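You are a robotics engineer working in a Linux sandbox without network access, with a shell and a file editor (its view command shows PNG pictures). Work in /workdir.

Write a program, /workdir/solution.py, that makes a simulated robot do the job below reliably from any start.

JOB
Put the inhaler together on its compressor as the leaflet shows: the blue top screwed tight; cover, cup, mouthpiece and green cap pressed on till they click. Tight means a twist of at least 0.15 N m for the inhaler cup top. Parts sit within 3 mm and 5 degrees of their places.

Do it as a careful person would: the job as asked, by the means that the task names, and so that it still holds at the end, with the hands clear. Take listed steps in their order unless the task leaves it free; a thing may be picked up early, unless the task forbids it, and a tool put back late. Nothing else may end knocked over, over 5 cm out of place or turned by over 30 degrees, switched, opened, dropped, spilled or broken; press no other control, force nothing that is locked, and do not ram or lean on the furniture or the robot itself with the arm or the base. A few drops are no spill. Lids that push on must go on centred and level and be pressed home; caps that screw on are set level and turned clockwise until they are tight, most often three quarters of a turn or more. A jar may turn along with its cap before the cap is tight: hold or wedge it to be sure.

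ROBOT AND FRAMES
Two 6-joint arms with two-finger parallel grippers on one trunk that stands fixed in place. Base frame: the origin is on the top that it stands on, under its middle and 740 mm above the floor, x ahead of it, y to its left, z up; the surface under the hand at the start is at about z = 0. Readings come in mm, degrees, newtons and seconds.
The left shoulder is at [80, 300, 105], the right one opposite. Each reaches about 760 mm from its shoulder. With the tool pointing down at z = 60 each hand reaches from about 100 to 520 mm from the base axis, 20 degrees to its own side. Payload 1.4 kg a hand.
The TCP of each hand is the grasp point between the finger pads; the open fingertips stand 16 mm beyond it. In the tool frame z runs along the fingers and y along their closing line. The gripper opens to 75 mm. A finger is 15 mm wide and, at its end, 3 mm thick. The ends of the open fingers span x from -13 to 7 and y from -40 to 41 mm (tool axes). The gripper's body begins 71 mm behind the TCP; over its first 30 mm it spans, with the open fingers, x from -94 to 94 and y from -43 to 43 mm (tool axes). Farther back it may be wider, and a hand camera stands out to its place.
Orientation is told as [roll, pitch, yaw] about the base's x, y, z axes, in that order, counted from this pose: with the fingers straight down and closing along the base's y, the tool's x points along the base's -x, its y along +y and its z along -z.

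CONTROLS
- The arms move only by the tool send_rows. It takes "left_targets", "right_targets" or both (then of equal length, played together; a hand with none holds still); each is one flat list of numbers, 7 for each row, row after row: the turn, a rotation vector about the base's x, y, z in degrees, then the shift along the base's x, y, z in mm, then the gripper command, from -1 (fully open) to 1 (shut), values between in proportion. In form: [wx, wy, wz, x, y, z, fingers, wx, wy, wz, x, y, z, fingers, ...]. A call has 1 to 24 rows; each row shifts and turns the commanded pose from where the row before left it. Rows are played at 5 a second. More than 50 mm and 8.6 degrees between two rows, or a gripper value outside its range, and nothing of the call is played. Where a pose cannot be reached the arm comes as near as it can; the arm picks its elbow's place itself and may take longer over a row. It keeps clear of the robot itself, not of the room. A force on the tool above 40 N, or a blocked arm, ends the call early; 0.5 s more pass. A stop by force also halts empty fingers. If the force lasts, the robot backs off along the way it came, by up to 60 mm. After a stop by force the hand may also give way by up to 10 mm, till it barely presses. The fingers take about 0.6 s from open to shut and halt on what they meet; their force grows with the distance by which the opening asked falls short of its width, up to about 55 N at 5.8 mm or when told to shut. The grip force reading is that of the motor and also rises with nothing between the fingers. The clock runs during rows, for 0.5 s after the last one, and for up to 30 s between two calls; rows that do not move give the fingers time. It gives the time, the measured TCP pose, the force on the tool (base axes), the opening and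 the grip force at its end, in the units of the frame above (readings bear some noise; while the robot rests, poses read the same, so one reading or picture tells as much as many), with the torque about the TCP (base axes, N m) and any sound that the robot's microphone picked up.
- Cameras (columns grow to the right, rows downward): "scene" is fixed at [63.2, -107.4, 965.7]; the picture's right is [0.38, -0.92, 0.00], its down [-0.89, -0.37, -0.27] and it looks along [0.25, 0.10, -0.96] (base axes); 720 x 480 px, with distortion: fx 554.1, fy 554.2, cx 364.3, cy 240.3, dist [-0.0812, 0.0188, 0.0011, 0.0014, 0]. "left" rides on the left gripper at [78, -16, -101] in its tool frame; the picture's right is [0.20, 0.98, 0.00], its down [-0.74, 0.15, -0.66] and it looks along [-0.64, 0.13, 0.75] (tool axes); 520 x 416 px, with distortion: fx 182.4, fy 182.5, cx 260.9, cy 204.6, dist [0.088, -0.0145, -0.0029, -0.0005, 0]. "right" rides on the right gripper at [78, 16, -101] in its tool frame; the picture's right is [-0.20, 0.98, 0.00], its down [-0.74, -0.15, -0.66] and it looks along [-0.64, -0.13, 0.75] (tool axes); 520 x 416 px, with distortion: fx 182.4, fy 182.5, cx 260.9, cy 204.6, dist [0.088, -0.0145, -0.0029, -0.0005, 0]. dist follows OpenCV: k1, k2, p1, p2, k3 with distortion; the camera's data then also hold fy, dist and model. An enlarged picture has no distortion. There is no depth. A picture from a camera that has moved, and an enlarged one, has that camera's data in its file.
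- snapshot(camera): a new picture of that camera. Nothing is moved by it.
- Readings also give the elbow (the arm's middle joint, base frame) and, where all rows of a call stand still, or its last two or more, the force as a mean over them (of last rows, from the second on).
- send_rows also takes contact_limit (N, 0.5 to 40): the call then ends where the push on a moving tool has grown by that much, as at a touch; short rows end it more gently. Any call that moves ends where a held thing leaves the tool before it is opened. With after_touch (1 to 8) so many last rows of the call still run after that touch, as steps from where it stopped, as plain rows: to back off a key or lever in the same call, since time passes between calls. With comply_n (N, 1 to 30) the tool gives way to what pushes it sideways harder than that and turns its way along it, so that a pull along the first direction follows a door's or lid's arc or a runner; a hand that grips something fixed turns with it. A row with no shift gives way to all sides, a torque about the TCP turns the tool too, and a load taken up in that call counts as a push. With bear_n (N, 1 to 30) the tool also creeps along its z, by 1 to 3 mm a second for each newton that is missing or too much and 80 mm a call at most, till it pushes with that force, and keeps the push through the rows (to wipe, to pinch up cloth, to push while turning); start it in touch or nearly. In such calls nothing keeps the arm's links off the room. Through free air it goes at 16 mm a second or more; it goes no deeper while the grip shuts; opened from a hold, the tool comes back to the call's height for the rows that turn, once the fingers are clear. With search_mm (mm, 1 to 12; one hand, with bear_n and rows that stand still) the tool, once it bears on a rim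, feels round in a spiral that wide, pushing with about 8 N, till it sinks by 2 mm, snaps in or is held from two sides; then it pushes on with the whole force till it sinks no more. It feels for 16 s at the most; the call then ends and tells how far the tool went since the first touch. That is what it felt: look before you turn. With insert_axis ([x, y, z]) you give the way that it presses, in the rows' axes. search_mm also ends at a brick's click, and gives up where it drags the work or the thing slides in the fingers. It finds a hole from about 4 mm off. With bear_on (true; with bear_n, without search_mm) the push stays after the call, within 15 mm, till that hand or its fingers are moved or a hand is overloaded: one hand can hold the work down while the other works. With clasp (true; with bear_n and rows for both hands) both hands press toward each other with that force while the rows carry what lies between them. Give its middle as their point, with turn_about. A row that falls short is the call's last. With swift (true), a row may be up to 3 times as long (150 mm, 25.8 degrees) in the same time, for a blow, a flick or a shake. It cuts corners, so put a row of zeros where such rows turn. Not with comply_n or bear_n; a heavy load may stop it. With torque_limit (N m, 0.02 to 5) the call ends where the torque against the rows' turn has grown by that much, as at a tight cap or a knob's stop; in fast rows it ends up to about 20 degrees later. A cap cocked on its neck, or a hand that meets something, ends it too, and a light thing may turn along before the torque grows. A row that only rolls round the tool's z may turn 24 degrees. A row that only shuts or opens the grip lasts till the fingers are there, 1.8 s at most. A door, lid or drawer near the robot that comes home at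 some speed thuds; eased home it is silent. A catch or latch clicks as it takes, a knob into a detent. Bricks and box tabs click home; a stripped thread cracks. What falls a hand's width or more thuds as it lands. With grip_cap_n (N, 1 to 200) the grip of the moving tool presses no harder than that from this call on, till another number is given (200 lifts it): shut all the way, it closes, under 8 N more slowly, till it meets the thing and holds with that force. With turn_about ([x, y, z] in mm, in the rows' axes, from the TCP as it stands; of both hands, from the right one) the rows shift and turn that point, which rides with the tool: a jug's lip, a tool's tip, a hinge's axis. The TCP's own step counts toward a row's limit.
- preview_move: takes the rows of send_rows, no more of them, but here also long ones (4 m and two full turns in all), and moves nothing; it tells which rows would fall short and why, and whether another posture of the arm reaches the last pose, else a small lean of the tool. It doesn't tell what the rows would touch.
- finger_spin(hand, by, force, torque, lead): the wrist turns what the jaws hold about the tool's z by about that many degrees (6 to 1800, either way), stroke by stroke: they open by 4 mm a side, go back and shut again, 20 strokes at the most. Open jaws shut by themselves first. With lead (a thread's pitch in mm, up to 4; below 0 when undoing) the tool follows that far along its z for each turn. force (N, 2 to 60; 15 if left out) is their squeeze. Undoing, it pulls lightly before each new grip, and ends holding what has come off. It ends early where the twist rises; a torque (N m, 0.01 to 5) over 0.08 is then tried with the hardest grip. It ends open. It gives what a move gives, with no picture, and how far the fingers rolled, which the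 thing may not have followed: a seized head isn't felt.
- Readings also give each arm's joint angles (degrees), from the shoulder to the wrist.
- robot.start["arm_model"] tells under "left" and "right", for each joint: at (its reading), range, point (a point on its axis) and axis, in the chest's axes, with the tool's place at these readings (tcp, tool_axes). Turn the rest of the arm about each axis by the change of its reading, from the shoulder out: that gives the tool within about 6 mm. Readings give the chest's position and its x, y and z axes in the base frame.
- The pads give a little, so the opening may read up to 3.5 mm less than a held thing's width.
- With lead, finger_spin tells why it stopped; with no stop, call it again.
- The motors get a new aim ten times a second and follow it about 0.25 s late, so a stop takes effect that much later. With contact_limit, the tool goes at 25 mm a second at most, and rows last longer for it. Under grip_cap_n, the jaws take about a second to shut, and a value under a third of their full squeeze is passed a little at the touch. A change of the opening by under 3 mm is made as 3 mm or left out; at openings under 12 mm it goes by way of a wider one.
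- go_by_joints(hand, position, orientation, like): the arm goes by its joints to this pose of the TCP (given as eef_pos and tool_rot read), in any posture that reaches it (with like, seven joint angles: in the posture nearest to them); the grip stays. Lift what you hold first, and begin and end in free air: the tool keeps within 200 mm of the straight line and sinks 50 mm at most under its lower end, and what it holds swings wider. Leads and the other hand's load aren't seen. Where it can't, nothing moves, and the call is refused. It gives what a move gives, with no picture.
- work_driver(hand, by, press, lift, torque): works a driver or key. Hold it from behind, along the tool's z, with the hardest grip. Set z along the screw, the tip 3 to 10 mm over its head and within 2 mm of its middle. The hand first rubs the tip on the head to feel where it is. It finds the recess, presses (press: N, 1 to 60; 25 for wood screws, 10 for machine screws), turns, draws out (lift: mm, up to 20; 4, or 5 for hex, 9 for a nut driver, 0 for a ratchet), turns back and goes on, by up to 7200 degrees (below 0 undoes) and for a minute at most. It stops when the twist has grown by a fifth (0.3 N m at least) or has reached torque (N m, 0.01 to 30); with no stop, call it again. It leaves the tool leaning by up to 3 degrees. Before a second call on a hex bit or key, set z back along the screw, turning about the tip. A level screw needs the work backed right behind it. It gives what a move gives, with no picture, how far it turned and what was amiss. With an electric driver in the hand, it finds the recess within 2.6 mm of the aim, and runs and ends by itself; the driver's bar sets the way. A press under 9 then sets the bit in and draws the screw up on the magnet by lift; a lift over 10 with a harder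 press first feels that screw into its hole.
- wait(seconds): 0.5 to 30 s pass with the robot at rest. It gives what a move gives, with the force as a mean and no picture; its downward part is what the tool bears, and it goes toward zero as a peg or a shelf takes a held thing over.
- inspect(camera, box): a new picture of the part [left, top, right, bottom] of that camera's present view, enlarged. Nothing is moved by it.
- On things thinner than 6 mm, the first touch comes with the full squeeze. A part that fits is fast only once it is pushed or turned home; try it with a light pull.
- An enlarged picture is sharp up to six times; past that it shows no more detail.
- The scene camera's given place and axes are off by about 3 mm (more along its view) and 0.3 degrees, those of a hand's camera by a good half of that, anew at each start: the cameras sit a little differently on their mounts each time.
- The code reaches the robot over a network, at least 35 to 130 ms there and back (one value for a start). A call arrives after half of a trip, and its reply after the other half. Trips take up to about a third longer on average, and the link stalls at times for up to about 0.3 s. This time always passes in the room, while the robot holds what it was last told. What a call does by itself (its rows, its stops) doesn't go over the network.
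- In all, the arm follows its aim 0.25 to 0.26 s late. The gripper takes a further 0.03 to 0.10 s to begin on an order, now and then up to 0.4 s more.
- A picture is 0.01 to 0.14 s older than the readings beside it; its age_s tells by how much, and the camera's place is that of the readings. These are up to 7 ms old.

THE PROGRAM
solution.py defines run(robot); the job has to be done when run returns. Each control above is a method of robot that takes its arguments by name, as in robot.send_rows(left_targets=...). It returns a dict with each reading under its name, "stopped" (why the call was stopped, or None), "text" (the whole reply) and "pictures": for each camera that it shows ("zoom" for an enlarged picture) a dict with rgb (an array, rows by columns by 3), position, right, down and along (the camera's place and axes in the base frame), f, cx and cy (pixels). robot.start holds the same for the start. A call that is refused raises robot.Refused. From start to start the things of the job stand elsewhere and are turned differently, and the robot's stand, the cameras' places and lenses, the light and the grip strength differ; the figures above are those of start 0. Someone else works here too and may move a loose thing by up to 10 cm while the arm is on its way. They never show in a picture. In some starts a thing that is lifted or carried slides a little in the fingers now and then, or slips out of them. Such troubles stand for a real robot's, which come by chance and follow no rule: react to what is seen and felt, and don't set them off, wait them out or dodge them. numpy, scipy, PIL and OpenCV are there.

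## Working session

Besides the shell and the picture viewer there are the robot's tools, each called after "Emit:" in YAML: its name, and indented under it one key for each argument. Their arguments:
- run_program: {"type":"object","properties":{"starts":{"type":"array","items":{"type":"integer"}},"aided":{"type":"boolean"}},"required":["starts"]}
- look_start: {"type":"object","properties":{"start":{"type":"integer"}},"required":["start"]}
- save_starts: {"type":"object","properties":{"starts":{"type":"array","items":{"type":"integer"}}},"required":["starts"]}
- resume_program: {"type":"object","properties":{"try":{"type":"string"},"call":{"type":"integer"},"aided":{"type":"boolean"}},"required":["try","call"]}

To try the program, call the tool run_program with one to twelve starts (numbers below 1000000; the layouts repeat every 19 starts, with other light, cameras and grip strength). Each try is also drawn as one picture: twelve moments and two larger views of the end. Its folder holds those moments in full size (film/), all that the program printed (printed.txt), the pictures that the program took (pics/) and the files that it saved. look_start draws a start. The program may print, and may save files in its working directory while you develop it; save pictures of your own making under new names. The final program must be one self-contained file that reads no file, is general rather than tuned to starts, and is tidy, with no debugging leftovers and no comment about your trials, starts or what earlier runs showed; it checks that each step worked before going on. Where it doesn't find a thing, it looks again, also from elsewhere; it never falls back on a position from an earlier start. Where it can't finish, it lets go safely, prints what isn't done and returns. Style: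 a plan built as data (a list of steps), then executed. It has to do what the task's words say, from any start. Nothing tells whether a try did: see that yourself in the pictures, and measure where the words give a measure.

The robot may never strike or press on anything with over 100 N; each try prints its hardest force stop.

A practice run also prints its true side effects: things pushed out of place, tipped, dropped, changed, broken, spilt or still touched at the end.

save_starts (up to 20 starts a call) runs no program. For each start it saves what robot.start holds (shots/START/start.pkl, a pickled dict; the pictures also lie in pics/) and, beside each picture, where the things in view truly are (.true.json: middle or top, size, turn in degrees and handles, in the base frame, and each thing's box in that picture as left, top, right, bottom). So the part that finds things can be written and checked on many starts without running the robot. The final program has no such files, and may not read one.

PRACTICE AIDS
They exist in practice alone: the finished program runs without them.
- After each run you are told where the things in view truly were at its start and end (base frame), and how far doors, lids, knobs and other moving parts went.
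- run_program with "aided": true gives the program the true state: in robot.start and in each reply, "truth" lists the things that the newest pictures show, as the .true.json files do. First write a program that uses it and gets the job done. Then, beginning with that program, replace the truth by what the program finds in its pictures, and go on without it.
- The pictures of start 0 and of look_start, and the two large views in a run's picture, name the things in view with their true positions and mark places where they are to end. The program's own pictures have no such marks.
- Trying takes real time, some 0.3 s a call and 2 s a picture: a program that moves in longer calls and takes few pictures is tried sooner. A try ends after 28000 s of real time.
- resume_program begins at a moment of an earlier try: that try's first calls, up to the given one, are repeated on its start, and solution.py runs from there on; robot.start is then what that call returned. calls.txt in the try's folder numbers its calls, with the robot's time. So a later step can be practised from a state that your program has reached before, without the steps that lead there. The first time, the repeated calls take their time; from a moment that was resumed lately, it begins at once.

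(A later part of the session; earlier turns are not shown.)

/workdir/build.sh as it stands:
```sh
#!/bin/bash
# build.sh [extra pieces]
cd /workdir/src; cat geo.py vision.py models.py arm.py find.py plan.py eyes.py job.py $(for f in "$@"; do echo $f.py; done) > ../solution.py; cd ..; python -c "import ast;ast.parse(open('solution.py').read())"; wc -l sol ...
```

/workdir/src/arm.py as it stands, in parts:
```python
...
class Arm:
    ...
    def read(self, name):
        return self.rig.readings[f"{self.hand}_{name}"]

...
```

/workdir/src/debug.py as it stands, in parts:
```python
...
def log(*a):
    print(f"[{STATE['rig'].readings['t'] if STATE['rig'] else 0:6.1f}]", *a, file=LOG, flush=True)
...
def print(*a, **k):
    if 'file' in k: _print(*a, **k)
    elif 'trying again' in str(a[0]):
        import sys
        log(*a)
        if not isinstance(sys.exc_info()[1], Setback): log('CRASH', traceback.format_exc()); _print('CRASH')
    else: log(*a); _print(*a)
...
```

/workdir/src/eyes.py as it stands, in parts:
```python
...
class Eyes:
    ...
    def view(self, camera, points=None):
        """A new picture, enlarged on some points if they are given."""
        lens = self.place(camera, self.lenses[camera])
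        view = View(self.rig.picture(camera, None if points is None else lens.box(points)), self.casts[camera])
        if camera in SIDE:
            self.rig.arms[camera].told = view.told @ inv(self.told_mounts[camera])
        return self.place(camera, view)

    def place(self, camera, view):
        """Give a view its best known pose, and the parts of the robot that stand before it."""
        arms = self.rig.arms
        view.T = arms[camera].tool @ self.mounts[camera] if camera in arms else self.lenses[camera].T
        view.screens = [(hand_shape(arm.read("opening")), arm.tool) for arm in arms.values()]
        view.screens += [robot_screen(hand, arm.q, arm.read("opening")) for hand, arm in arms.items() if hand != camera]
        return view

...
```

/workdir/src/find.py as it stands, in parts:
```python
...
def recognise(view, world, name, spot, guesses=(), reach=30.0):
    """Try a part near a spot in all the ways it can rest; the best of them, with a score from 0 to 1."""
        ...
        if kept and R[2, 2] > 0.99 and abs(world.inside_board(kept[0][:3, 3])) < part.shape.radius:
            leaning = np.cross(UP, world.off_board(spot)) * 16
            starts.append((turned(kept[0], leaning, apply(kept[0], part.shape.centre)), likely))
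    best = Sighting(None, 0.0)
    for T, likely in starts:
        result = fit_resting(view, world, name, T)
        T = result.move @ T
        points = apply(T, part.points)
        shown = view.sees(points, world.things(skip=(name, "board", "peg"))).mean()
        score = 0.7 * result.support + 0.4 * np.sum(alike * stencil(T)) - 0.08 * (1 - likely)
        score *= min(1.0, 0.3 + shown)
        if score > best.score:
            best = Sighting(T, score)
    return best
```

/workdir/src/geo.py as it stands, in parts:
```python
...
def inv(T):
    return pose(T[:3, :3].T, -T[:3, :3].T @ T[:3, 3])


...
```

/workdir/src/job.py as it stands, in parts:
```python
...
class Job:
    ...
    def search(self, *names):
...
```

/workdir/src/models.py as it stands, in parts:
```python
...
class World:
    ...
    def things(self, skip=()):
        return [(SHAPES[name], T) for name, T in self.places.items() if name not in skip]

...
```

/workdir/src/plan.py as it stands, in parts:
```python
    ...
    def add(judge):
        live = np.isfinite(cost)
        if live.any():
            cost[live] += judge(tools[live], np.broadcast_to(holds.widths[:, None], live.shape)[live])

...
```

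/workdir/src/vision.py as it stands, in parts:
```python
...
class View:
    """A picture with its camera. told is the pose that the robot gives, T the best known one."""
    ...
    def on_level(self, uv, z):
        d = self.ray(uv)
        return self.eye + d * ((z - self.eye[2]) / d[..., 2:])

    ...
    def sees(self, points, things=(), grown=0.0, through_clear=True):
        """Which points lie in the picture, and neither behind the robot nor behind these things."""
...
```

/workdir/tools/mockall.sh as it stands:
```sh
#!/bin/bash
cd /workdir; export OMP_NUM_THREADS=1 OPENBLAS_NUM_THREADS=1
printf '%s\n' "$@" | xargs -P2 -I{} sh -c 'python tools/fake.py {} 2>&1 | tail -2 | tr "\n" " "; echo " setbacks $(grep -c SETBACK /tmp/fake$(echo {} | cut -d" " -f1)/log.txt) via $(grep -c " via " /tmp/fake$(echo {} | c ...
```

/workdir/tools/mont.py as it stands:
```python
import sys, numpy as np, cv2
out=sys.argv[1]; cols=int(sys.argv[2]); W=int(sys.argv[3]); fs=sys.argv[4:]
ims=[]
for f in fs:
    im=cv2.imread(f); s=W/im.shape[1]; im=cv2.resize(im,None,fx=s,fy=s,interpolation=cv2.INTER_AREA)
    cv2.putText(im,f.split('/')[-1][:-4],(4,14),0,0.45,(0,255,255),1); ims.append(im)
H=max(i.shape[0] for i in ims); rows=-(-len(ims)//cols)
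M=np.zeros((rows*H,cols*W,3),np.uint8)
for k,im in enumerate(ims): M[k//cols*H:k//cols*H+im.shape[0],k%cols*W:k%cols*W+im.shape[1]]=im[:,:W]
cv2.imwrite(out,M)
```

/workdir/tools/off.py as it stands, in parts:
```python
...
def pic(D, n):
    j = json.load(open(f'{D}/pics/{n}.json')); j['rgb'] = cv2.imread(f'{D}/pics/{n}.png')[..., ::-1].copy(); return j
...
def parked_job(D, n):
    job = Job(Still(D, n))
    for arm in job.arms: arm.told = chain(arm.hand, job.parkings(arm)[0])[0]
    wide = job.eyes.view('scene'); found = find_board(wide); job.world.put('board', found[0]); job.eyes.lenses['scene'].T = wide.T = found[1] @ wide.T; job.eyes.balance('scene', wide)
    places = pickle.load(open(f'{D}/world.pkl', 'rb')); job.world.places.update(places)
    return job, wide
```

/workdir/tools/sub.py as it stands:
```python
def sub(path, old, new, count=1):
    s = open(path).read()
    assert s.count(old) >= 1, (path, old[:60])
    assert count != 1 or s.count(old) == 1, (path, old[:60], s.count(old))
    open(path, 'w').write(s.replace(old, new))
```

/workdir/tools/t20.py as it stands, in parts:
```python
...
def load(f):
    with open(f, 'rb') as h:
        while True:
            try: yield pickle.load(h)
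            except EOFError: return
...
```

```bash
cd /workdir && echo == 98; awk '/^\[ *(1[0-9][0-9]|2[0-9][0-9]|3[0-2][0-9])\./' runs/036_start98/log.txt | grep -v "wide\|close\|above\|trim\|seat cover\|push" | cut -c1-170 | head -32; echo == 96; grep -B9 -A8 "held thing left" runs/036_start96/log.txt | grep -v "wide\|close\|above" | cut -c1-190 | head -24; echo == 99;  grep -B7 -A4 "SETBACK the cover" runs/036_start99/log.txt | cut -c1-190
```

```text
== 98
[ 101.6]   grip filter sup 0.72/0.72/0.72 n 62 [ 0. -0.  0.] [-0.  0. -0.] op 18.0 5.6 
[ 101.6] seat filter miss [-0.9  0.2 17.4] tilt 0.6  ERR 0.1 0.0 -1.0 truetilt 1
[ 116.4]   grip filter sup 0.73/0.73/0.73 n 62 [-0.  0.  0.] [0. 0. 0.] op 18.0 5.1 
[ 116.4] seat filter miss [ 0.7 -0.7 14.4] tilt 0.4  ERR -0.0 -0.4 -1.0 truetilt 1
[ 121.8]   grip filter sup 0.68/0.68/0.68 n 61 [ 0. -0. -0.] [-0. -0. -0.] op 18.0 5.5 
[ 121.8] seat filter miss [-0.5  0.3 15.3] tilt 0.4  ERR -0.1 0.5 -1.1 truetilt 1
[ 124.0]   grip filter sup 0.70/0.70/0.70 n 62 [-0.   0.   0.1] [-0.  0. -0.] op 18.0 5.2 
[ 124.0] seat filter miss [-0.5  0.1 14.9] tilt 0.4  ERR 0.3 -0.5 -0.5 truetilt 1
[ 136.1] onseat filter 0.65 [-0.8  0.  -0. ] tilt 1.1 yaw -150.0 0s ov047 filter true [338.0, -44.0, 87.0] yaw 36.0 tilt 0 z [76.0, 98.0] 
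[ 136.1] DONE filter real 162
[ 136.1] SETBACK no way to take the cover to its place
[ 136.1] cover: no way to take the cover to its place; trying again
[ 162.7]  recognise cover 0.66 [221.7 -35.2  26.7] tilt 92 dir -157 0.6s ov048 cover true [225.0, -162.0, 21.0] yaw -70.0 tilt 0 z [8.0, 34.0]
[ 162.7] plan cover left via [250.8  80.8  26.5] tilt 90 w 37.0 alpha 120 h 1 q [  56   28   91   68   60 -105] [ 57  12 114  62 117 102] 16.0s
[ 191.0]  recognise cover 0.26 [216.4 -33.2  27. ] tilt 89 dir -64 0.2s ov050 cover true [225.0, -162.0, 21.0] yaw -70.0 tilt 0 z [8.0, 34.0]
[ 191.0]  recognise cover 0.45 [208.4 -42.9  21.3] tilt 1 dir -161 0.4s ov051 cover true [225.0, -162.0, 21.0] yaw -70.0 tilt 0 z [8.0, 34.0]
[ 205.8]  recognise cover 0.66 [221.7 -35.2  26.7] tilt 92 dir -157 0.5s ov052 cover true [225.0, -162.0, 21.0] yaw -70.0 tilt 0 z [8.0, 34.0]
[ 205.8]  recognise cover 0.25 [151.1 532.4  12.9] tilt 0 dir 153 0.5s ov053 cover true [225.0, -162.0, 21.0] yaw -70.0 tilt 0 z [8.0, 34.0]
[ 205.8]  recognise cover 0.35 [  83.1 -220.7   18.4] tilt 90 dir -180 0.5s ov054 cover true [225.0, -162.0, 21.0] yaw -70.0 tilt 0 z [8.0, 34.0]
[ 205.8]  recognise cover 0.51 [ 226.5 -157.5   20.2] tilt 2 dir 163 0.5s ov055 cover true [225.0, -162.0, 21.0] yaw -70.0 tilt 0 z [8.0, 34.0]
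[ 205.8]  recognise cover 0.27 [12.2 14.  12.9] tilt 0 dir 173 0.5s ov056 cover true [225.0, -162.0, 21.0] yaw -70.0 tilt 0 z [8.0, 34.0]
[ 205.8] plan cover left via [250.8  80.8  26.5] tilt 90 w 37.0 alpha 120 h 1 q [  55   29   89   69   59 -106] [ 56  12 113  63 116 100] 14.9s
[ 236.9]  recognise cover 0.25 [216.1 -32.4  26.7] tilt 90 dir 114 0.2s ov058 cover true [225.0, -162.0, 21.0] yaw -70.0 tilt 0 z [8.0, 34.0]
[ 236.9]  recognise cover 0.53 [207.7 -42.4  20.8] tilt 1 dir 155 0.4s ov059 cover true [225.0, -162.0, 21.0] yaw -70.0 tilt 0 z [8.0, 34.0]
[ 236.9] plan cover left final w 37.0 alpha 20 h 29 q [ 68  25  93  63 108  87] [50 30 70 61 89  2] 1.5s
[ 251.3]  recognise cover 0.56 [216.4 -33.9  27.5] tilt 91 dir -64 0.3s ov061 cover true [225.0, -162.0, 21.0] yaw -70.0 tilt 0 z [8.0, 34.0]
[ 251.3] SETBACK no way to take the cover to its place
[ 251.3] cover: no way to take the cover to its place; trying again
[ 278.2]  recognise cover 0.65 [221.7 -35.2  26.7] tilt 92 dir -157 0.5s ov062 cover true [225.0, -162.0, 21.0] yaw -70.0 tilt 0 z [8.0, 34.0]
[ 278.2]  recognise cover 0.25 [152.4 532.3  12.9] tilt 0 dir 5 0.5s ov063 cover true [225.0, -162.0, 21.0] yaw -70.0 tilt 0 z [8.0, 34.0]
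[ 278.2]  recognise cover 0.35 [  83.1 -223.9   18.5] tilt 90 dir -180 0.5s ov064 cover true [225.0, -162.0, 21.0] yaw -70.0 tilt 0 z [8.0, 34.0]
[ 278.2]  recognise cover 0.51 [ 226.5 -157.5   20.2] tilt 2 dir 162 0.5s ov065 cover true [225.0, -162.0, 21.0] yaw -70.0 tilt 0 z [8.0, 34.0]
== 96
[ 203.5]   push 18 [-0.9 -0.3 -0.7] F [0.4 0.3 2.2] op 35.8
[ 207.4] onseat cover 0.48 [-0.  -0.3  0.4] tilt 0.2 yaw 120.1 0s ov052 cover true [429.0, -114.0, 89.0] yaw 174.0 tilt 0 z [76.0, 102.0] 
[ 207.4] DONE cover real 247
[ 207.4] plan cup right final w 37.8 alpha 70 h 35 q [  0  19 109  72  90   5] [ 54 -13 140   7 151  41] 0.9s
[ 216.3]  recognise cup 0.68 [ 254.5 -296.3   26.7] tilt 90 dir -4 0.5s ov054 cup true [255.0, -295.0, 27.0] yaw -94.0 tilt 90 z [5.0, 49.0]
[ 221.5]   atpick [-0.1  0.4 -0.9] F [ 0.5 -0.9 -1. ]
[ 228.1]    >> send_rows stopped in row 7 (right hand): the held thing left the tool; the commanded pose is now the measured one None
[ 228.9] SETBACK the right arm stopped: stopped in row 7 (right hand): the held thing left the tool
[ 228.9] cup: the right arm stopped: stopped in row 7 (right hand): the held thing left the tool; the commanded pose is now the measured one; trying again
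[ 232.2] SETBACK the cup isn't in the hand
[ 232.2]   lost cup op 0.0 want 37.8 ov055 cup true [265.0, -304.0, 27.0] yaw -96.0 tilt 90 z [0.0, 54.0]
[ 242.4] onseat cup none ov056 cup true [265.0, -304.0, 27.0] yaw -96.0 tilt 90 z [0.0, 54.0]
[ 242.4]  recognise cup 0.68 [ 264.3 -304.8   26.9] tilt 90 dir -6 0.9s ov057 cup true [265.0, -304.0, 27.0] yaw -96.0 tilt 90 z [0.0, 54.0]
[ 242.4] plan cup right final w 37.8 alpha 70 h 35 q [ -2  20 108  73  90   4] [  4 -10 136  16  28 -48] 1.1s
[ 250.8]  recognise cup 0.67 [ 264.  -304.8   26.2] tilt 90 dir -6 0.6s ov059 cup true [265.0, -304.0, 27.0] yaw -96.0 tilt 90 z [0.0, 54.0]
[ 254.1]   atpick [-0.3 -0.  -1.7] F [ 0.  -1.   2.2]
== 99
[ 116.3]   close l ok sup 0.80 n 213 [-0.2 -0.2  0.1] [-0.2  0.2 -0. ] err [-0.2  0.9  0.3  2.8  0.7 -0.8  8.2 -3.9 -0.2] ov028 ov029
[ 116.3] onseat filter 0.77 [-0.6  0.2 -0.3] tilt 0.2 yaw -149.8 0s ov030 filter true [338.0, 106.0, 87.0] yaw -65.0 tilt 0 z [76.0, 98.0] 
[ 116.3] DONE filter real 141
[ 116.3] plan cover left final w 37.0 alpha 10 h 22 q [ 30 -16 138  51  99  75] [ 39  12  95  65  80 -65] 1.8s
[ 130.2]   wide l ok sup 0.74 n 139 [0.1 2.2 0.6] [ 0.4 -0.1  0.1] err [-0.2  0.9  0.4  2.7  0.3 -0.9  8.5 -4.5 -0.7] ov031
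[ 130.2]  recognise cover 0.80 [224.8 189.2  21. ] tilt 0 dir 8 0.3s ov032 cover true [228.0, 193.0, 21.0] yaw 66.0 tilt 0 z [8.0, 34.0]
[ 133.5]   atpick [ 0.3  0.1 -0.5] F [-0.5 -1.   1.4]
[ 137.7] SETBACK the cover isn't in the hand
[ 137.7]   lost cover op 0.0 want 37.0 ov033 cover true [287.0, 190.0, 21.0] yaw 52.0 tilt 0 z [8.0, 34.0]
[ 137.7] cover: the cover isn't in the hand; trying again
[ 148.6] onseat cover none ov034 cover true [287.0, 190.0, 21.0] yaw 52.0 tilt 0 z [8.0, 34.0]
[ 148.6]  recognise cover 0.68 [283.7 186.4  20.8] tilt 0 dir 49 0.6s ov035 cover true [287.0, 190.0, 21.0] yaw 52.0 tilt 0 z [8.0, 34.0]
```

```bash
cd /workdir && head -24 runs/036_start98/log.txt | grep "recognise" | cut -c1-150; awk '/^\[ *(2[7-9][0-9]|3[0-9][0-9])\./' runs/036_start98/log.txt | grep "recognise\|plan\|SETB" | cut -c1-150 | tail -n +5 | head -14; cd runs/036_start98; python ../../tools/mont.py /tmp/m.png 3 480 pics/000_scene.png ov048.jpg ov055.jpg ov050.jpg ov059.jpg ov061.jpg
```

```text
[  12.4]  recognise cone 0.77 [437.7 -43.   31. ] tilt 0 dir -75 0.6s ov002 cone true [437.0, -48.0, 31.0] yaw 152.0 tilt 0 z [8.0, 54.0]
[  12.4]  recognise cap 0.70 [116.4 168.9   6.5] tilt 0 dir -106 0.7s ov003 cap true [116.0, 164.0, 7.0] yaw 158.0 tilt 0 z [0.0, 13.0]
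[  12.4]  recognise top 0.66 [ 437.5 -347.4   29.3] tilt 0 dir -52 1.2s ov004 top true [437.0, -353.0, 29.0] yaw 173.0 tilt 0 z [8.0, 50.0]
[  12.4]  recognise filter 0.81 [226.6 109.6  19. ] tilt 0 dir -116 0.5s ov005 filter true [226.0, 105.0, 19.0] yaw -16.0 tilt 0 z [8.0, 30.0]
[  12.4]  recognise mouthpiece 0.29 [ 225.5 -165.4   22.4] tilt 89 dir 48 1.6s ov006 mouthpiece true [442.0, -280.0, 20.0] yaw 113.0 tilt 90 z [2.0, 3
[  12.4]  recognise mouthpiece 0.82 [ 449.7 -292.1   21.7] tilt 90 dir 23 1.4s ov007 mouthpiece true [442.0, -280.0, 20.0] yaw 113.0 tilt 90 z [2.0, 3
[  12.4]  recognise cover 0.40 [219.7 -36.2  27. ] tilt 82 dir 25 0.8s ov008 cover true [225.0, -162.0, 21.0] yaw -70.0 tilt 0 z [8.0, 34.0]
[  12.4]  recognise cover 0.26 [150.8 532.2  12.9] tilt 0 dir 46 0.5s ov009 cover true [225.0, -162.0, 21.0] yaw -70.0 tilt 0 z [8.0, 34.0]
[  12.4]  recognise cover 0.35 [  83.2 -220.7   18.4] tilt 90 dir -180 0.4s ov010 cover true [225.0, -162.0, 21.0] yaw -70.0 tilt 0 z [8.0, 34.0]
[  12.4]  recognise cover 0.51 [ 226.5 -157.6   20.2] tilt 2 dir 159 0.6s ov011 cover true [225.0, -162.0, 21.0] yaw -70.0 tilt 0 z [8.0, 34.0]
[  12.4]  recognise cover 0.26 [12.2 13.9 13. ] tilt 0 dir -174 0.5s ov012 cover true [225.0, -162.0, 21.0] yaw -70.0 tilt 0 z [8.0, 34.0]
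[  12.4]  recognise cup 0.34 [157.3 525.4  18.8] tilt 90 dir -180 1.4s ov013 cup true [216.0, -48.0, 27.0] yaw -64.0 tilt 90 z [8.0, 46.0]
[  12.4]  recognise cup 0.68 [216.7 -43.9  26.9] tilt 89 dir -66 1.4s ov014 cup true [216.0, -48.0, 27.0] yaw -64.0 tilt 90 z [8.0, 46.0]
[  32.0]  recognise cover 0.57 [ 226.3 -157.5   20.6] tilt 2 dir 162 0.8s ov015 cover true [225.0, -162.0, 21.0] yaw -70.0 tilt 0 z [8.0, 34.0]
[  32.0]  recognise cover 0.64 [219.2 -36.4  26.9] tilt 95 dir -156 0.6s ov016 cover true [225.0, -162.0, 21.0] yaw -70.0 tilt 0 z [8.0, 34.0]
[  47.5]  recognise filter 0.02 [205.9 110.2  16.6] tilt 89 dir -48 0.2s ov018 filter true [297.0, 98.0, 19.0] yaw -84.0 tilt 0 z [8.0, 30.0]
[  47.5]  recognise filter 0.04 [268.4 126.4  17.3] tilt 90 dir -144 0.3s ov019 filter true [297.0, 98.0, 19.0] yaw -84.0 tilt 0 z [8.0, 30.0]
[  55.6]  recognise filter 0.85 [298.  102.2  18.9] tilt 0 dir -124 0.5s ov020 filter true [297.0, 98.0, 19.0] yaw -84.0 tilt 0 z [8.0, 30.0]
[  72.3]  recognise filter 0.72 [298.6 101.6  18.9] tilt 0 dir -24 0.2s ov022 filter true [297.0, 98.0, 19.0] yaw -84.0 tilt 0 z [8.0, 30.0]
[ 278.2]  recognise cover 0.26 [12.3 13.9 12.9] tilt 0 dir 174 0.5s ov066 cover true [225.0, -162.0, 21.0] yaw -70.0 tilt 0 z [8.0, 34.0]
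[ 289.2]  recognise cover 0.59 [ 226.  -157.3   20.9] tilt 0 dir 29 0.5s ov067 cover true [225.0, -162.0, 21.0] yaw -70.0 tilt 0 z [8.0, 34.0]
[ 289.2] plan cover right final w 37.0 alpha 10 h 22 q [  42   -8  132   60   80 -106] [41 26 78 68 89 -1] 1.8s
[ 309.3]  recognise cover 0.63 [ 225.9 -157.5   20.8] tilt 0 dir 57 0.4s ov069 cover true [225.0, -162.0, 21.0] yaw -70.0 tilt 0 z [8.0, 34.0]
[ 367.1] plan cup right final w 37.8 alpha 50 h 35 q [ 44 -12 143  22  57 -65] [  2   8 121  50  39  95] 1.0s
[ 375.0]  recognise cup 0.54 [220.2 -43.3  26.7] tilt 90 dir -66 0.7s ov088 cup true [219.0, -47.0, 27.0] yaw 24.0 tilt 90 z [5.0, 49.0]
```

View /tmp/m.png

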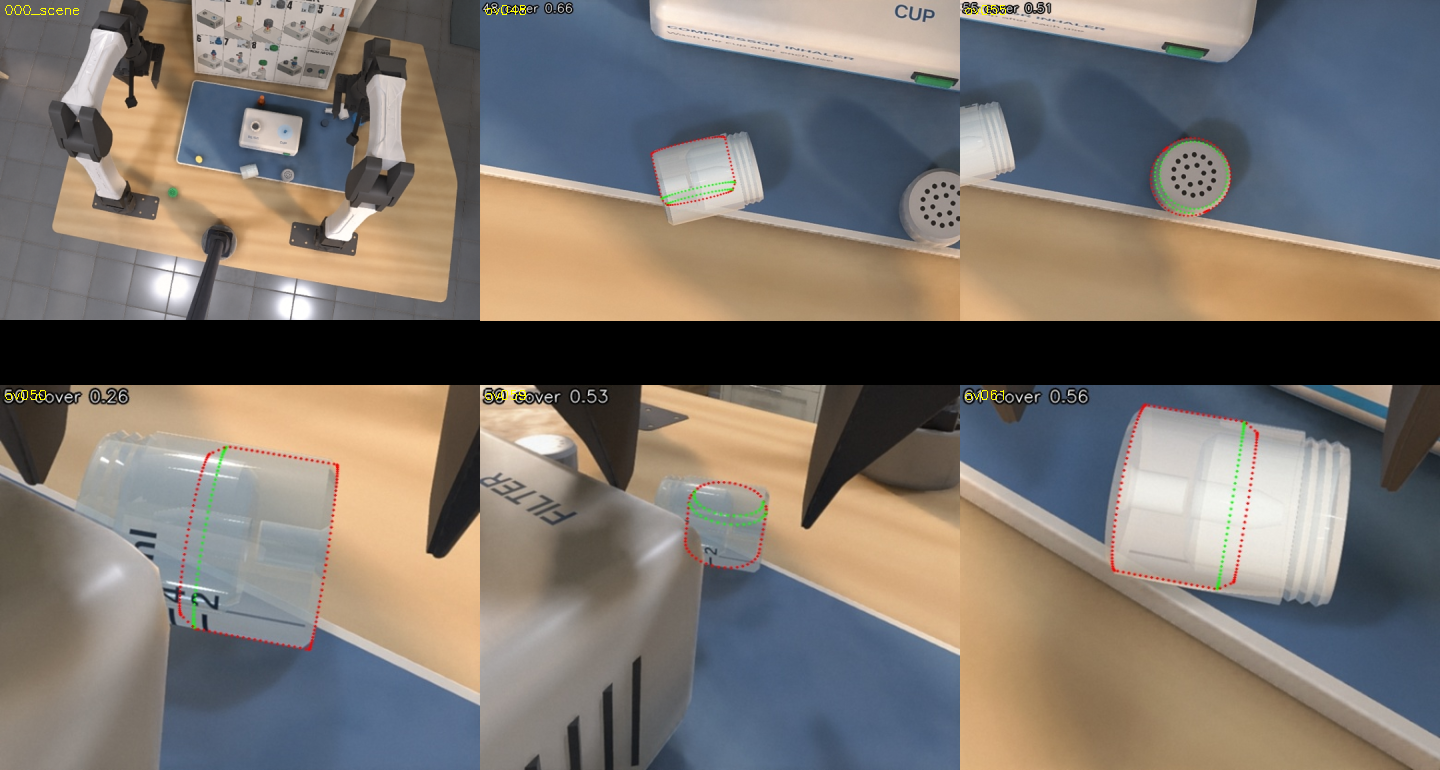

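```bash
cd /workdir && python - <<'EOF'
import re,glob,numpy as np,collections
np.set_printoptions(precision=2,suppress=True)
false=collections.defaultdict(list); true=collections.defaultdict(list)
for d in sorted(glob.glob('runs/02[4-8]_*')+glob.glob('runs/03[456]_*')):
    try: L=open(d+'/log.txt').read().splitlines()
    except: continue
    rec=[]; pos=collections.defaultdict(list)
    for l in L:
        m=re.search(r'^\[ *([\d.]+)\]  recognise (\w+) ([\d.]+) \[([^\]]*)\] tilt (\d+).* (ov\d+) \w+ true \[([^\]]*)\]',l)
        if m:
            rec.append((m.group(2),float(m.group(3)),np.array(m.group(4).split(),float),np.array(m.group(7).split(','),float),m.group(6),int(m.group(5)),float(m.group(1)))); pos[m.group(2)].append((rec[-1][6],rec[-1][3]))
    for n,s,p,t,ov,tl,tt in rec:
        if np.linalg.norm((p-t)[:2])<25: true[n].append(s)
        else:
            on=[k for k,v in pos.items() if k!=n and np.linalg.norm((min(v,key=lambda a:abs(a[0]-tt))[1]-p)[:2])<30]
            false[n,on[0] if on else '-'].append((s,d[5:],ov,tl))
for n,v in true.items(): print(n,len(v),np.percentile(v,[2,10,50]))
for k,v in sorted(false.items()):
    v=sorted(v)[::-1]; seen=set(); u=[x for x in v if not (x[1] in seen or seen.add(x[1]))]
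    if v[0][0]>0.38: print(k,len(v),u[:5])
EOF
```

```text
cone 148 [0.3  0.68 0.75]
cap 163 [0.58 0.64 0.7 ]
top 211 [0.34 0.42 0.6 ]
filter 190 [0.37 0.56 0.78]
mouthpiece 182 [0.27 0.44 0.82]
cover 143 [0.51 0.6  0.73]
cup 206 [0.38 0.39 0.68]
('cover', 'cup') 13 [(0.66, '036_start98', 'ov052', 92), (0.53, '036_start95', 'ov019', 90), (0.3, '027_start38', 'ov009', 0)]
('cup', '-') 297 [(0.48, '024_start36', 'ov117', 98), (0.39, '036_start95', 'ov012', 90), (0.39, '027_start19', 'ov027', 90), (0.37, '026_start57', 'ov015', 91), (0.37, '024_start57', 'ov153', 91)]
('filter', '-') 55 [(0.57, '034_start103', 'ov213', 101), (0.11, '026_start50', 'ov017', 0), (0.07, '028_start80', 'ov011', 0), (0.04, '036_start98', 'ov019', 90)]
('mouthpiece', '-') 753 [(0.99, '036_start93', 'ov128', 90), (0.99, '035_start93', 'ov147', 90), (0.83, '026_start52', 'ov006', 90), (0.81, '024_start37', 'ov006', 90), (0.8, '024_start46', 'ov120', 90)]
```

```bash
cd /workdir && ls runs/036_start98/pics | head -24 | tr '\n' ' '; cat > tools/t40.py <<'EOF'
exec(open('/workdir/tools/off.py').read())
for D in sorted(glob.glob('/workdir/runs/03[56]_*')+glob.glob('/workdir/runs/028_*')):
    names=sorted(os.path.basename(f)[:-4] for f in glob.glob(D+'/pics/*.png'))
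    wide=[n for n in names if n.endswith('scene') and n!='000_scene'][0]
    job,w=parked_job(D,wide); world=job.world
    L=open(D+'/log.txt').read()
    T={n:np.array(re.search(rf'{n} true \[([^\]]*)\]',L).group(1).split(','),float) for n in ('cover','cup')}
    for n in ('cover','cup'): world.places.pop(n,None)
    out=[]
    for truth,p in T.items():
        best=None
        for n in [n for n in names if 'zoom' in n][:26]:
            j=json.load(open(f'{D}/pics/{n}.json'))
            if j['position'][2]<800: continue
            v=View(pic(D,n),job.eyes.casts['scene']); job.eyes.place('scene',v)
            v.T=job.eyes.lenses['scene'].T@inv(job.eyes.lenses['scene'].told)@v.told
            d=np.linalg.norm(v.on_level(v.size/2,20)[:2]-p[:2])
            if d<30 and v.f[0]>2500: best=v; break
        if best is None: out.append(f'{truth}: -'); continue
        spot=np.r_[p[:2]+(0,3),20]
        out.append(f'on {truth}: '+' '.join(f'{n} {recognise(best,world,n,spot).score:.2f}' for n in ('cover','cup')))
    print(D[14:],' | '.join(out),flush=True)
EOF
python tools/t40.py
```

```text
000_left.json 000_left.png 000_right.json 000_right.png 000_scene.json 000_scene.png 007_scene.json 007_scene.png 008_zoom.json 008_zoom.png 009_zoom.json 009_zoom.png 010_zoom.json 010_zoom.png 011_zoom.json 011_zoom.png 012_zoom.json 012_zoom.png 013_zoom.json 013_zoom.png 014_zoom.json 014_zoom.png 016_zoom.json 016_zoom.png 028_start64 on cover: cover 0.75 cup 0.64 | on cup: cover 0.18 cup 0.65
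028_start76 on cover: cover 0.79 cup 0.49 | on cup: cover 0.25 cup 0.78
028_start78 on cover: cover 0.73 cup 0.45 | on cup: cover 0.37 cup 0.66
028_start79 on cover: cover 0.79 cup 0.57 | on cup: cover 0.35 cup 0.62
028_start80 on cover: cover 0.85 cup 0.56 | on cup: cover 0.35 cup 0.53
028_start81 on cover: cover 0.73 cup 0.55 | on cup: cover 0.30 cup 0.68
028_start82 on cover: cover 0.78 cup 0.51 | on cup: cover 0.29 cup 0.65
028_start83 on cover: cover 0.73 cup 0.65 | on cup: cover 0.23 cup 0.66
028_start85 on cover: cover 0.73 cup 0.54 | on cup: cover 0.38 cup 0.64
028_start86 on cover: cover 0.76 cup 0.43 | on cup: cover 0.28 cup 0.70
028_start87 on cover: cover 0.73 cup 0.41 | on cup: cover 0.30 cup 0.70
028_start89 on cover: cover 0.74 cup 0.48 | on cup: cover 0.27 cup 0.62
035_start103 on cover: cover 0.90 cup 0.52 | on cup: cover 0.30 cup 0.73
035_start53 on cover: cover 0.74 cup 0.41 | on cup: cover 0.15 cup 0.12
035_start81 on cover: cover 0.74 cup 0.55 | on cup: cover 0.29 cup 0.68
035_start90 on cover: cover 0.74 cup 0.58 | on cup: cover 0.34 cup 0.80
035_start91 on cover: cover 0.60 cup 0.53 | on cup: cover 0.28 cup 0.71
035_start92 on cover: cover 0.72 cup 0.58 | on cup: cover 0.29 cup 0.80
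035_start93 on cover: cover 0.75 cup 0.49 | on cup: cover 0.34 cup 0.73
035_start94 on cover: cover 0.71 cup 0.53 | on cup: cover 0.36 cup 0.63
036_start93 on cover: cover 0.75 cup 0.49 | on cup: cover 0.33 cup 0.73
036_start95 cover: - | on cup: cover 0.32 cup 0.78
036_start96 on cover: cover 0.76 cup 0.58 | on cup: cover 0.31 cup 0.65
036_start97 on cover: cover 0.77 cup 0.43 | on cup: cover 0.31 cup 0.61
036_start98 on cover: cover 0.49 cup 0.36 | on cup: cover 0.45 cup 0.68
036_start99 on cover: cover 0.77 cup 0.53 | on cup: cover 0.36 cup 0.66
```

```bash
cd /workdir && cat > /tmp/e.py <<'EOF'
exec(open('/workdir/tools/sub.py').read())
sub('src/find.py','''shown = view.sees(points, world.things(skip=(name, "board", "peg"))).mean()''','''shown = view.sees(points, world.things(skip=(name, "board", "peg")), through_clear=False).mean()''')
EOF
python /tmp/e.py && sed -e "s/for n in ('cover','cup'): world.places.pop(n,None)/world.places.pop('cover',None)/" -e "s/glob.glob('\/workdir\/runs\/03\[56\]_\*')+glob.glob('\/workdir\/runs\/028_\*')/glob.glob('\/workdir\/runs\/036_*')/" tools/t40.py > /tmp/t41.py && python /tmp/t41.py; grep "recognise cover\|plan cover" runs/036_start95/log.txt | cut -c1-150; grep -B12 -A6 "SETBACK the cap" runs/036_start95/log.txt | grep -v "wide\|close\|above\|grip" | cut -c1-150
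```

```text
036_start93 on cover: cover 0.75 cup 0.49 | on cup: cover 0.30 cup 0.73
036_start95 cover: - | on cup: cover 0.39 cup 0.78
036_start96 on cover: cover 0.76 cup 0.58 | on cup: cover 0.26 cup 0.65
036_start97 on cover: cover 0.77 cup 0.43 | on cup: cover 0.21 cup 0.61
036_start98 on cover: cover 0.49 cup 0.36 | on cup: cover 0.45 cup 0.68
036_start99 on cover: cover 0.77 cup 0.53 | on cup: cover 0.22 cup 0.66
[  14.6]  recognise cover 0.32 [352.1 105.8  26.4] tilt 90 dir -160 1.1s ov007 cover true [290.0, 127.0, 21.0] yaw 45.0 tilt 0 z [8.0, 34.0]
[  14.6]  recognise cover 0.19 [  24.8 -253.6   12.6] tilt 0 dir -129 0.8s ov008 cover true [290.0, 127.0, 21.0] yaw 45.0 tilt 0 z [8.0, 34.0]
[  14.6]  recognise cover 0.24 [ 42.6 228.3  18.5] tilt 90 dir 92 0.5s ov009 cover true [290.0, 127.0, 21.0] yaw 45.0 tilt 0 z [8.0, 34.0]
[  14.6]  recognise cover 0.23 [  74.5 -206.5   18.5] tilt 90 dir 173 0.5s ov010 cover true [290.0, 127.0, 21.0] yaw 45.0 tilt 0 z [8.0, 34.0]
[  14.6]  recognise cover 0.33 [ 296.1 -110.2   20.9] tilt 0 dir -165 0.5s ov011 cover true [290.0, 127.0, 21.0] yaw 45.0 tilt 0 z [8.0, 34.0]
[  37.6]  recognise cover 0.26 [ 39.1 228.6  18.5] tilt 90 dir -180 0.4s ov015 cover true [290.0, 127.0, 21.0] yaw 45.0 tilt 0 z [8.0, 34.0]
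[  37.6]  recognise cover 0.24 [  74.4 -206.7   18.5] tilt 90 dir 174 0.6s ov016 cover true [290.0, 127.0, 21.0] yaw 45.0 tilt 0 z [8.0, 34.0]
[  37.6]  recognise cover 0.30 [255.2  43.9  20.8] tilt 0 dir -29 0.6s ov017 cover true [290.0, 127.0, 21.0] yaw 45.0 tilt 0 z [8.0, 34.0]
[  37.6]  recognise cover 0.20 [  24.7 -254.    12.4] tilt 0 dir 173 0.8s ov018 cover true [290.0, 127.0, 21.0] yaw 45.0 tilt 0 z [8.0, 34.0]
[  37.6]  recognise cover 0.53 [ 292.8 -106.8   26.4] tilt 90 dir -76 0.5s ov019 cover true [290.0, 127.0, 21.0] yaw 45.0 tilt 0 z [8.0, 34.0]
[  47.4]  recognise cover 0.10 [ 86.5 381.1  12.9] tilt 0 dir 117 0.6s ov021 cover true [290.0, 127.0, 21.0] yaw 45.0 tilt 0 z [8.0, 34.0]
[  54.3]  recognise cover 0.75 [293.5 129.3  21.2] tilt 0 dir -20 0.4s ov023 cover true [290.0, 127.0, 21.0] yaw 45.0 tilt 0 z [8.0, 34.0]
[ 150.8] plan cover left final w 37.0 alpha 40 h 22 q [ 43 -15 145  14 107  25] [ 40  32  75  40  67 -25] 3.2s
[ 157.5]  recognise cover 0.53 [293.2 129.6  21.1] tilt 0 dir -11 0.3s ov046 cover true [290.0, 127.0, 21.0] yaw 45.0 tilt 0 z [8.0, 34.0]
[ 977.8] seat cap miss [-0.4  0.2 13.9] tilt 0.2  ERR 0.3 0.1 -0.5 truetilt 1
[ 991.4]   trim [-0.3 -1.6  1.4] F [ 0.7 -0.7 -0.2]
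[ 991.4] seat cap miss [-0.8 -1.  13.4] tilt 0.3  ERR -0.1 -0.1 0.0 truetilt 1
[1005.0]   trim [ 0.1 -2.8  1.8] F [ 1.9 -1.   0.9]
[1005.0] seat cap miss [-0.1 -2.  13.7] tilt 0.7  ERR -0.6 -1.0 0.3 truetilt 2
[1012.3]   trim [-0.2 -0.2 -0.8] F [-0.2 -0.2 -0.2]
[1012.3] SETBACK the cap can't be lined up
[1012.3] cap: the cap can't be lined up; trying again
[1017.5] plan cap left final w 28.8 alpha 43 h 18 q [ 44  20  60  65 116  39] [ 31  16  77  50  68 -18] 4.4s
[1027.8] seat cap miss [ 0.8  0.1 18.1] tilt 0.5  ERR -0.3 -0.5 0.7 truetilt 1
```

```bash
cd /workdir && ./build.sh debug && tools/mockall.sh 0 2 7 "12 0.03 1" && ./build.sh && awk 'length>120' solution.py | wc -l && grep -n "open(\|pickle\|truth\|debug\|start [0-9]" solution.py; python -m pyflakes solution.py 2>/dev/null; rm -rf src_bak_037; cp -r src src_bak_037; cp solution.py /tmp/final_037.py
```

```text
2482 solution.py
The inhaler is put together. layout 2: 377 s, 178 calls, real 40 s  setbacks 1 via 1
The inhaler is put together. layout 0: 381 s, 191 calls, real 41 s  setbacks 1 via 2
The inhaler is put together. layout 12: 561 s, 268 calls, real 46 s  setbacks 6 via 2
The inhaler is put together. layout 7: 477 s, 219 calls, real 51 s  setbacks 1 via 3
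2311 solution.py
0
```

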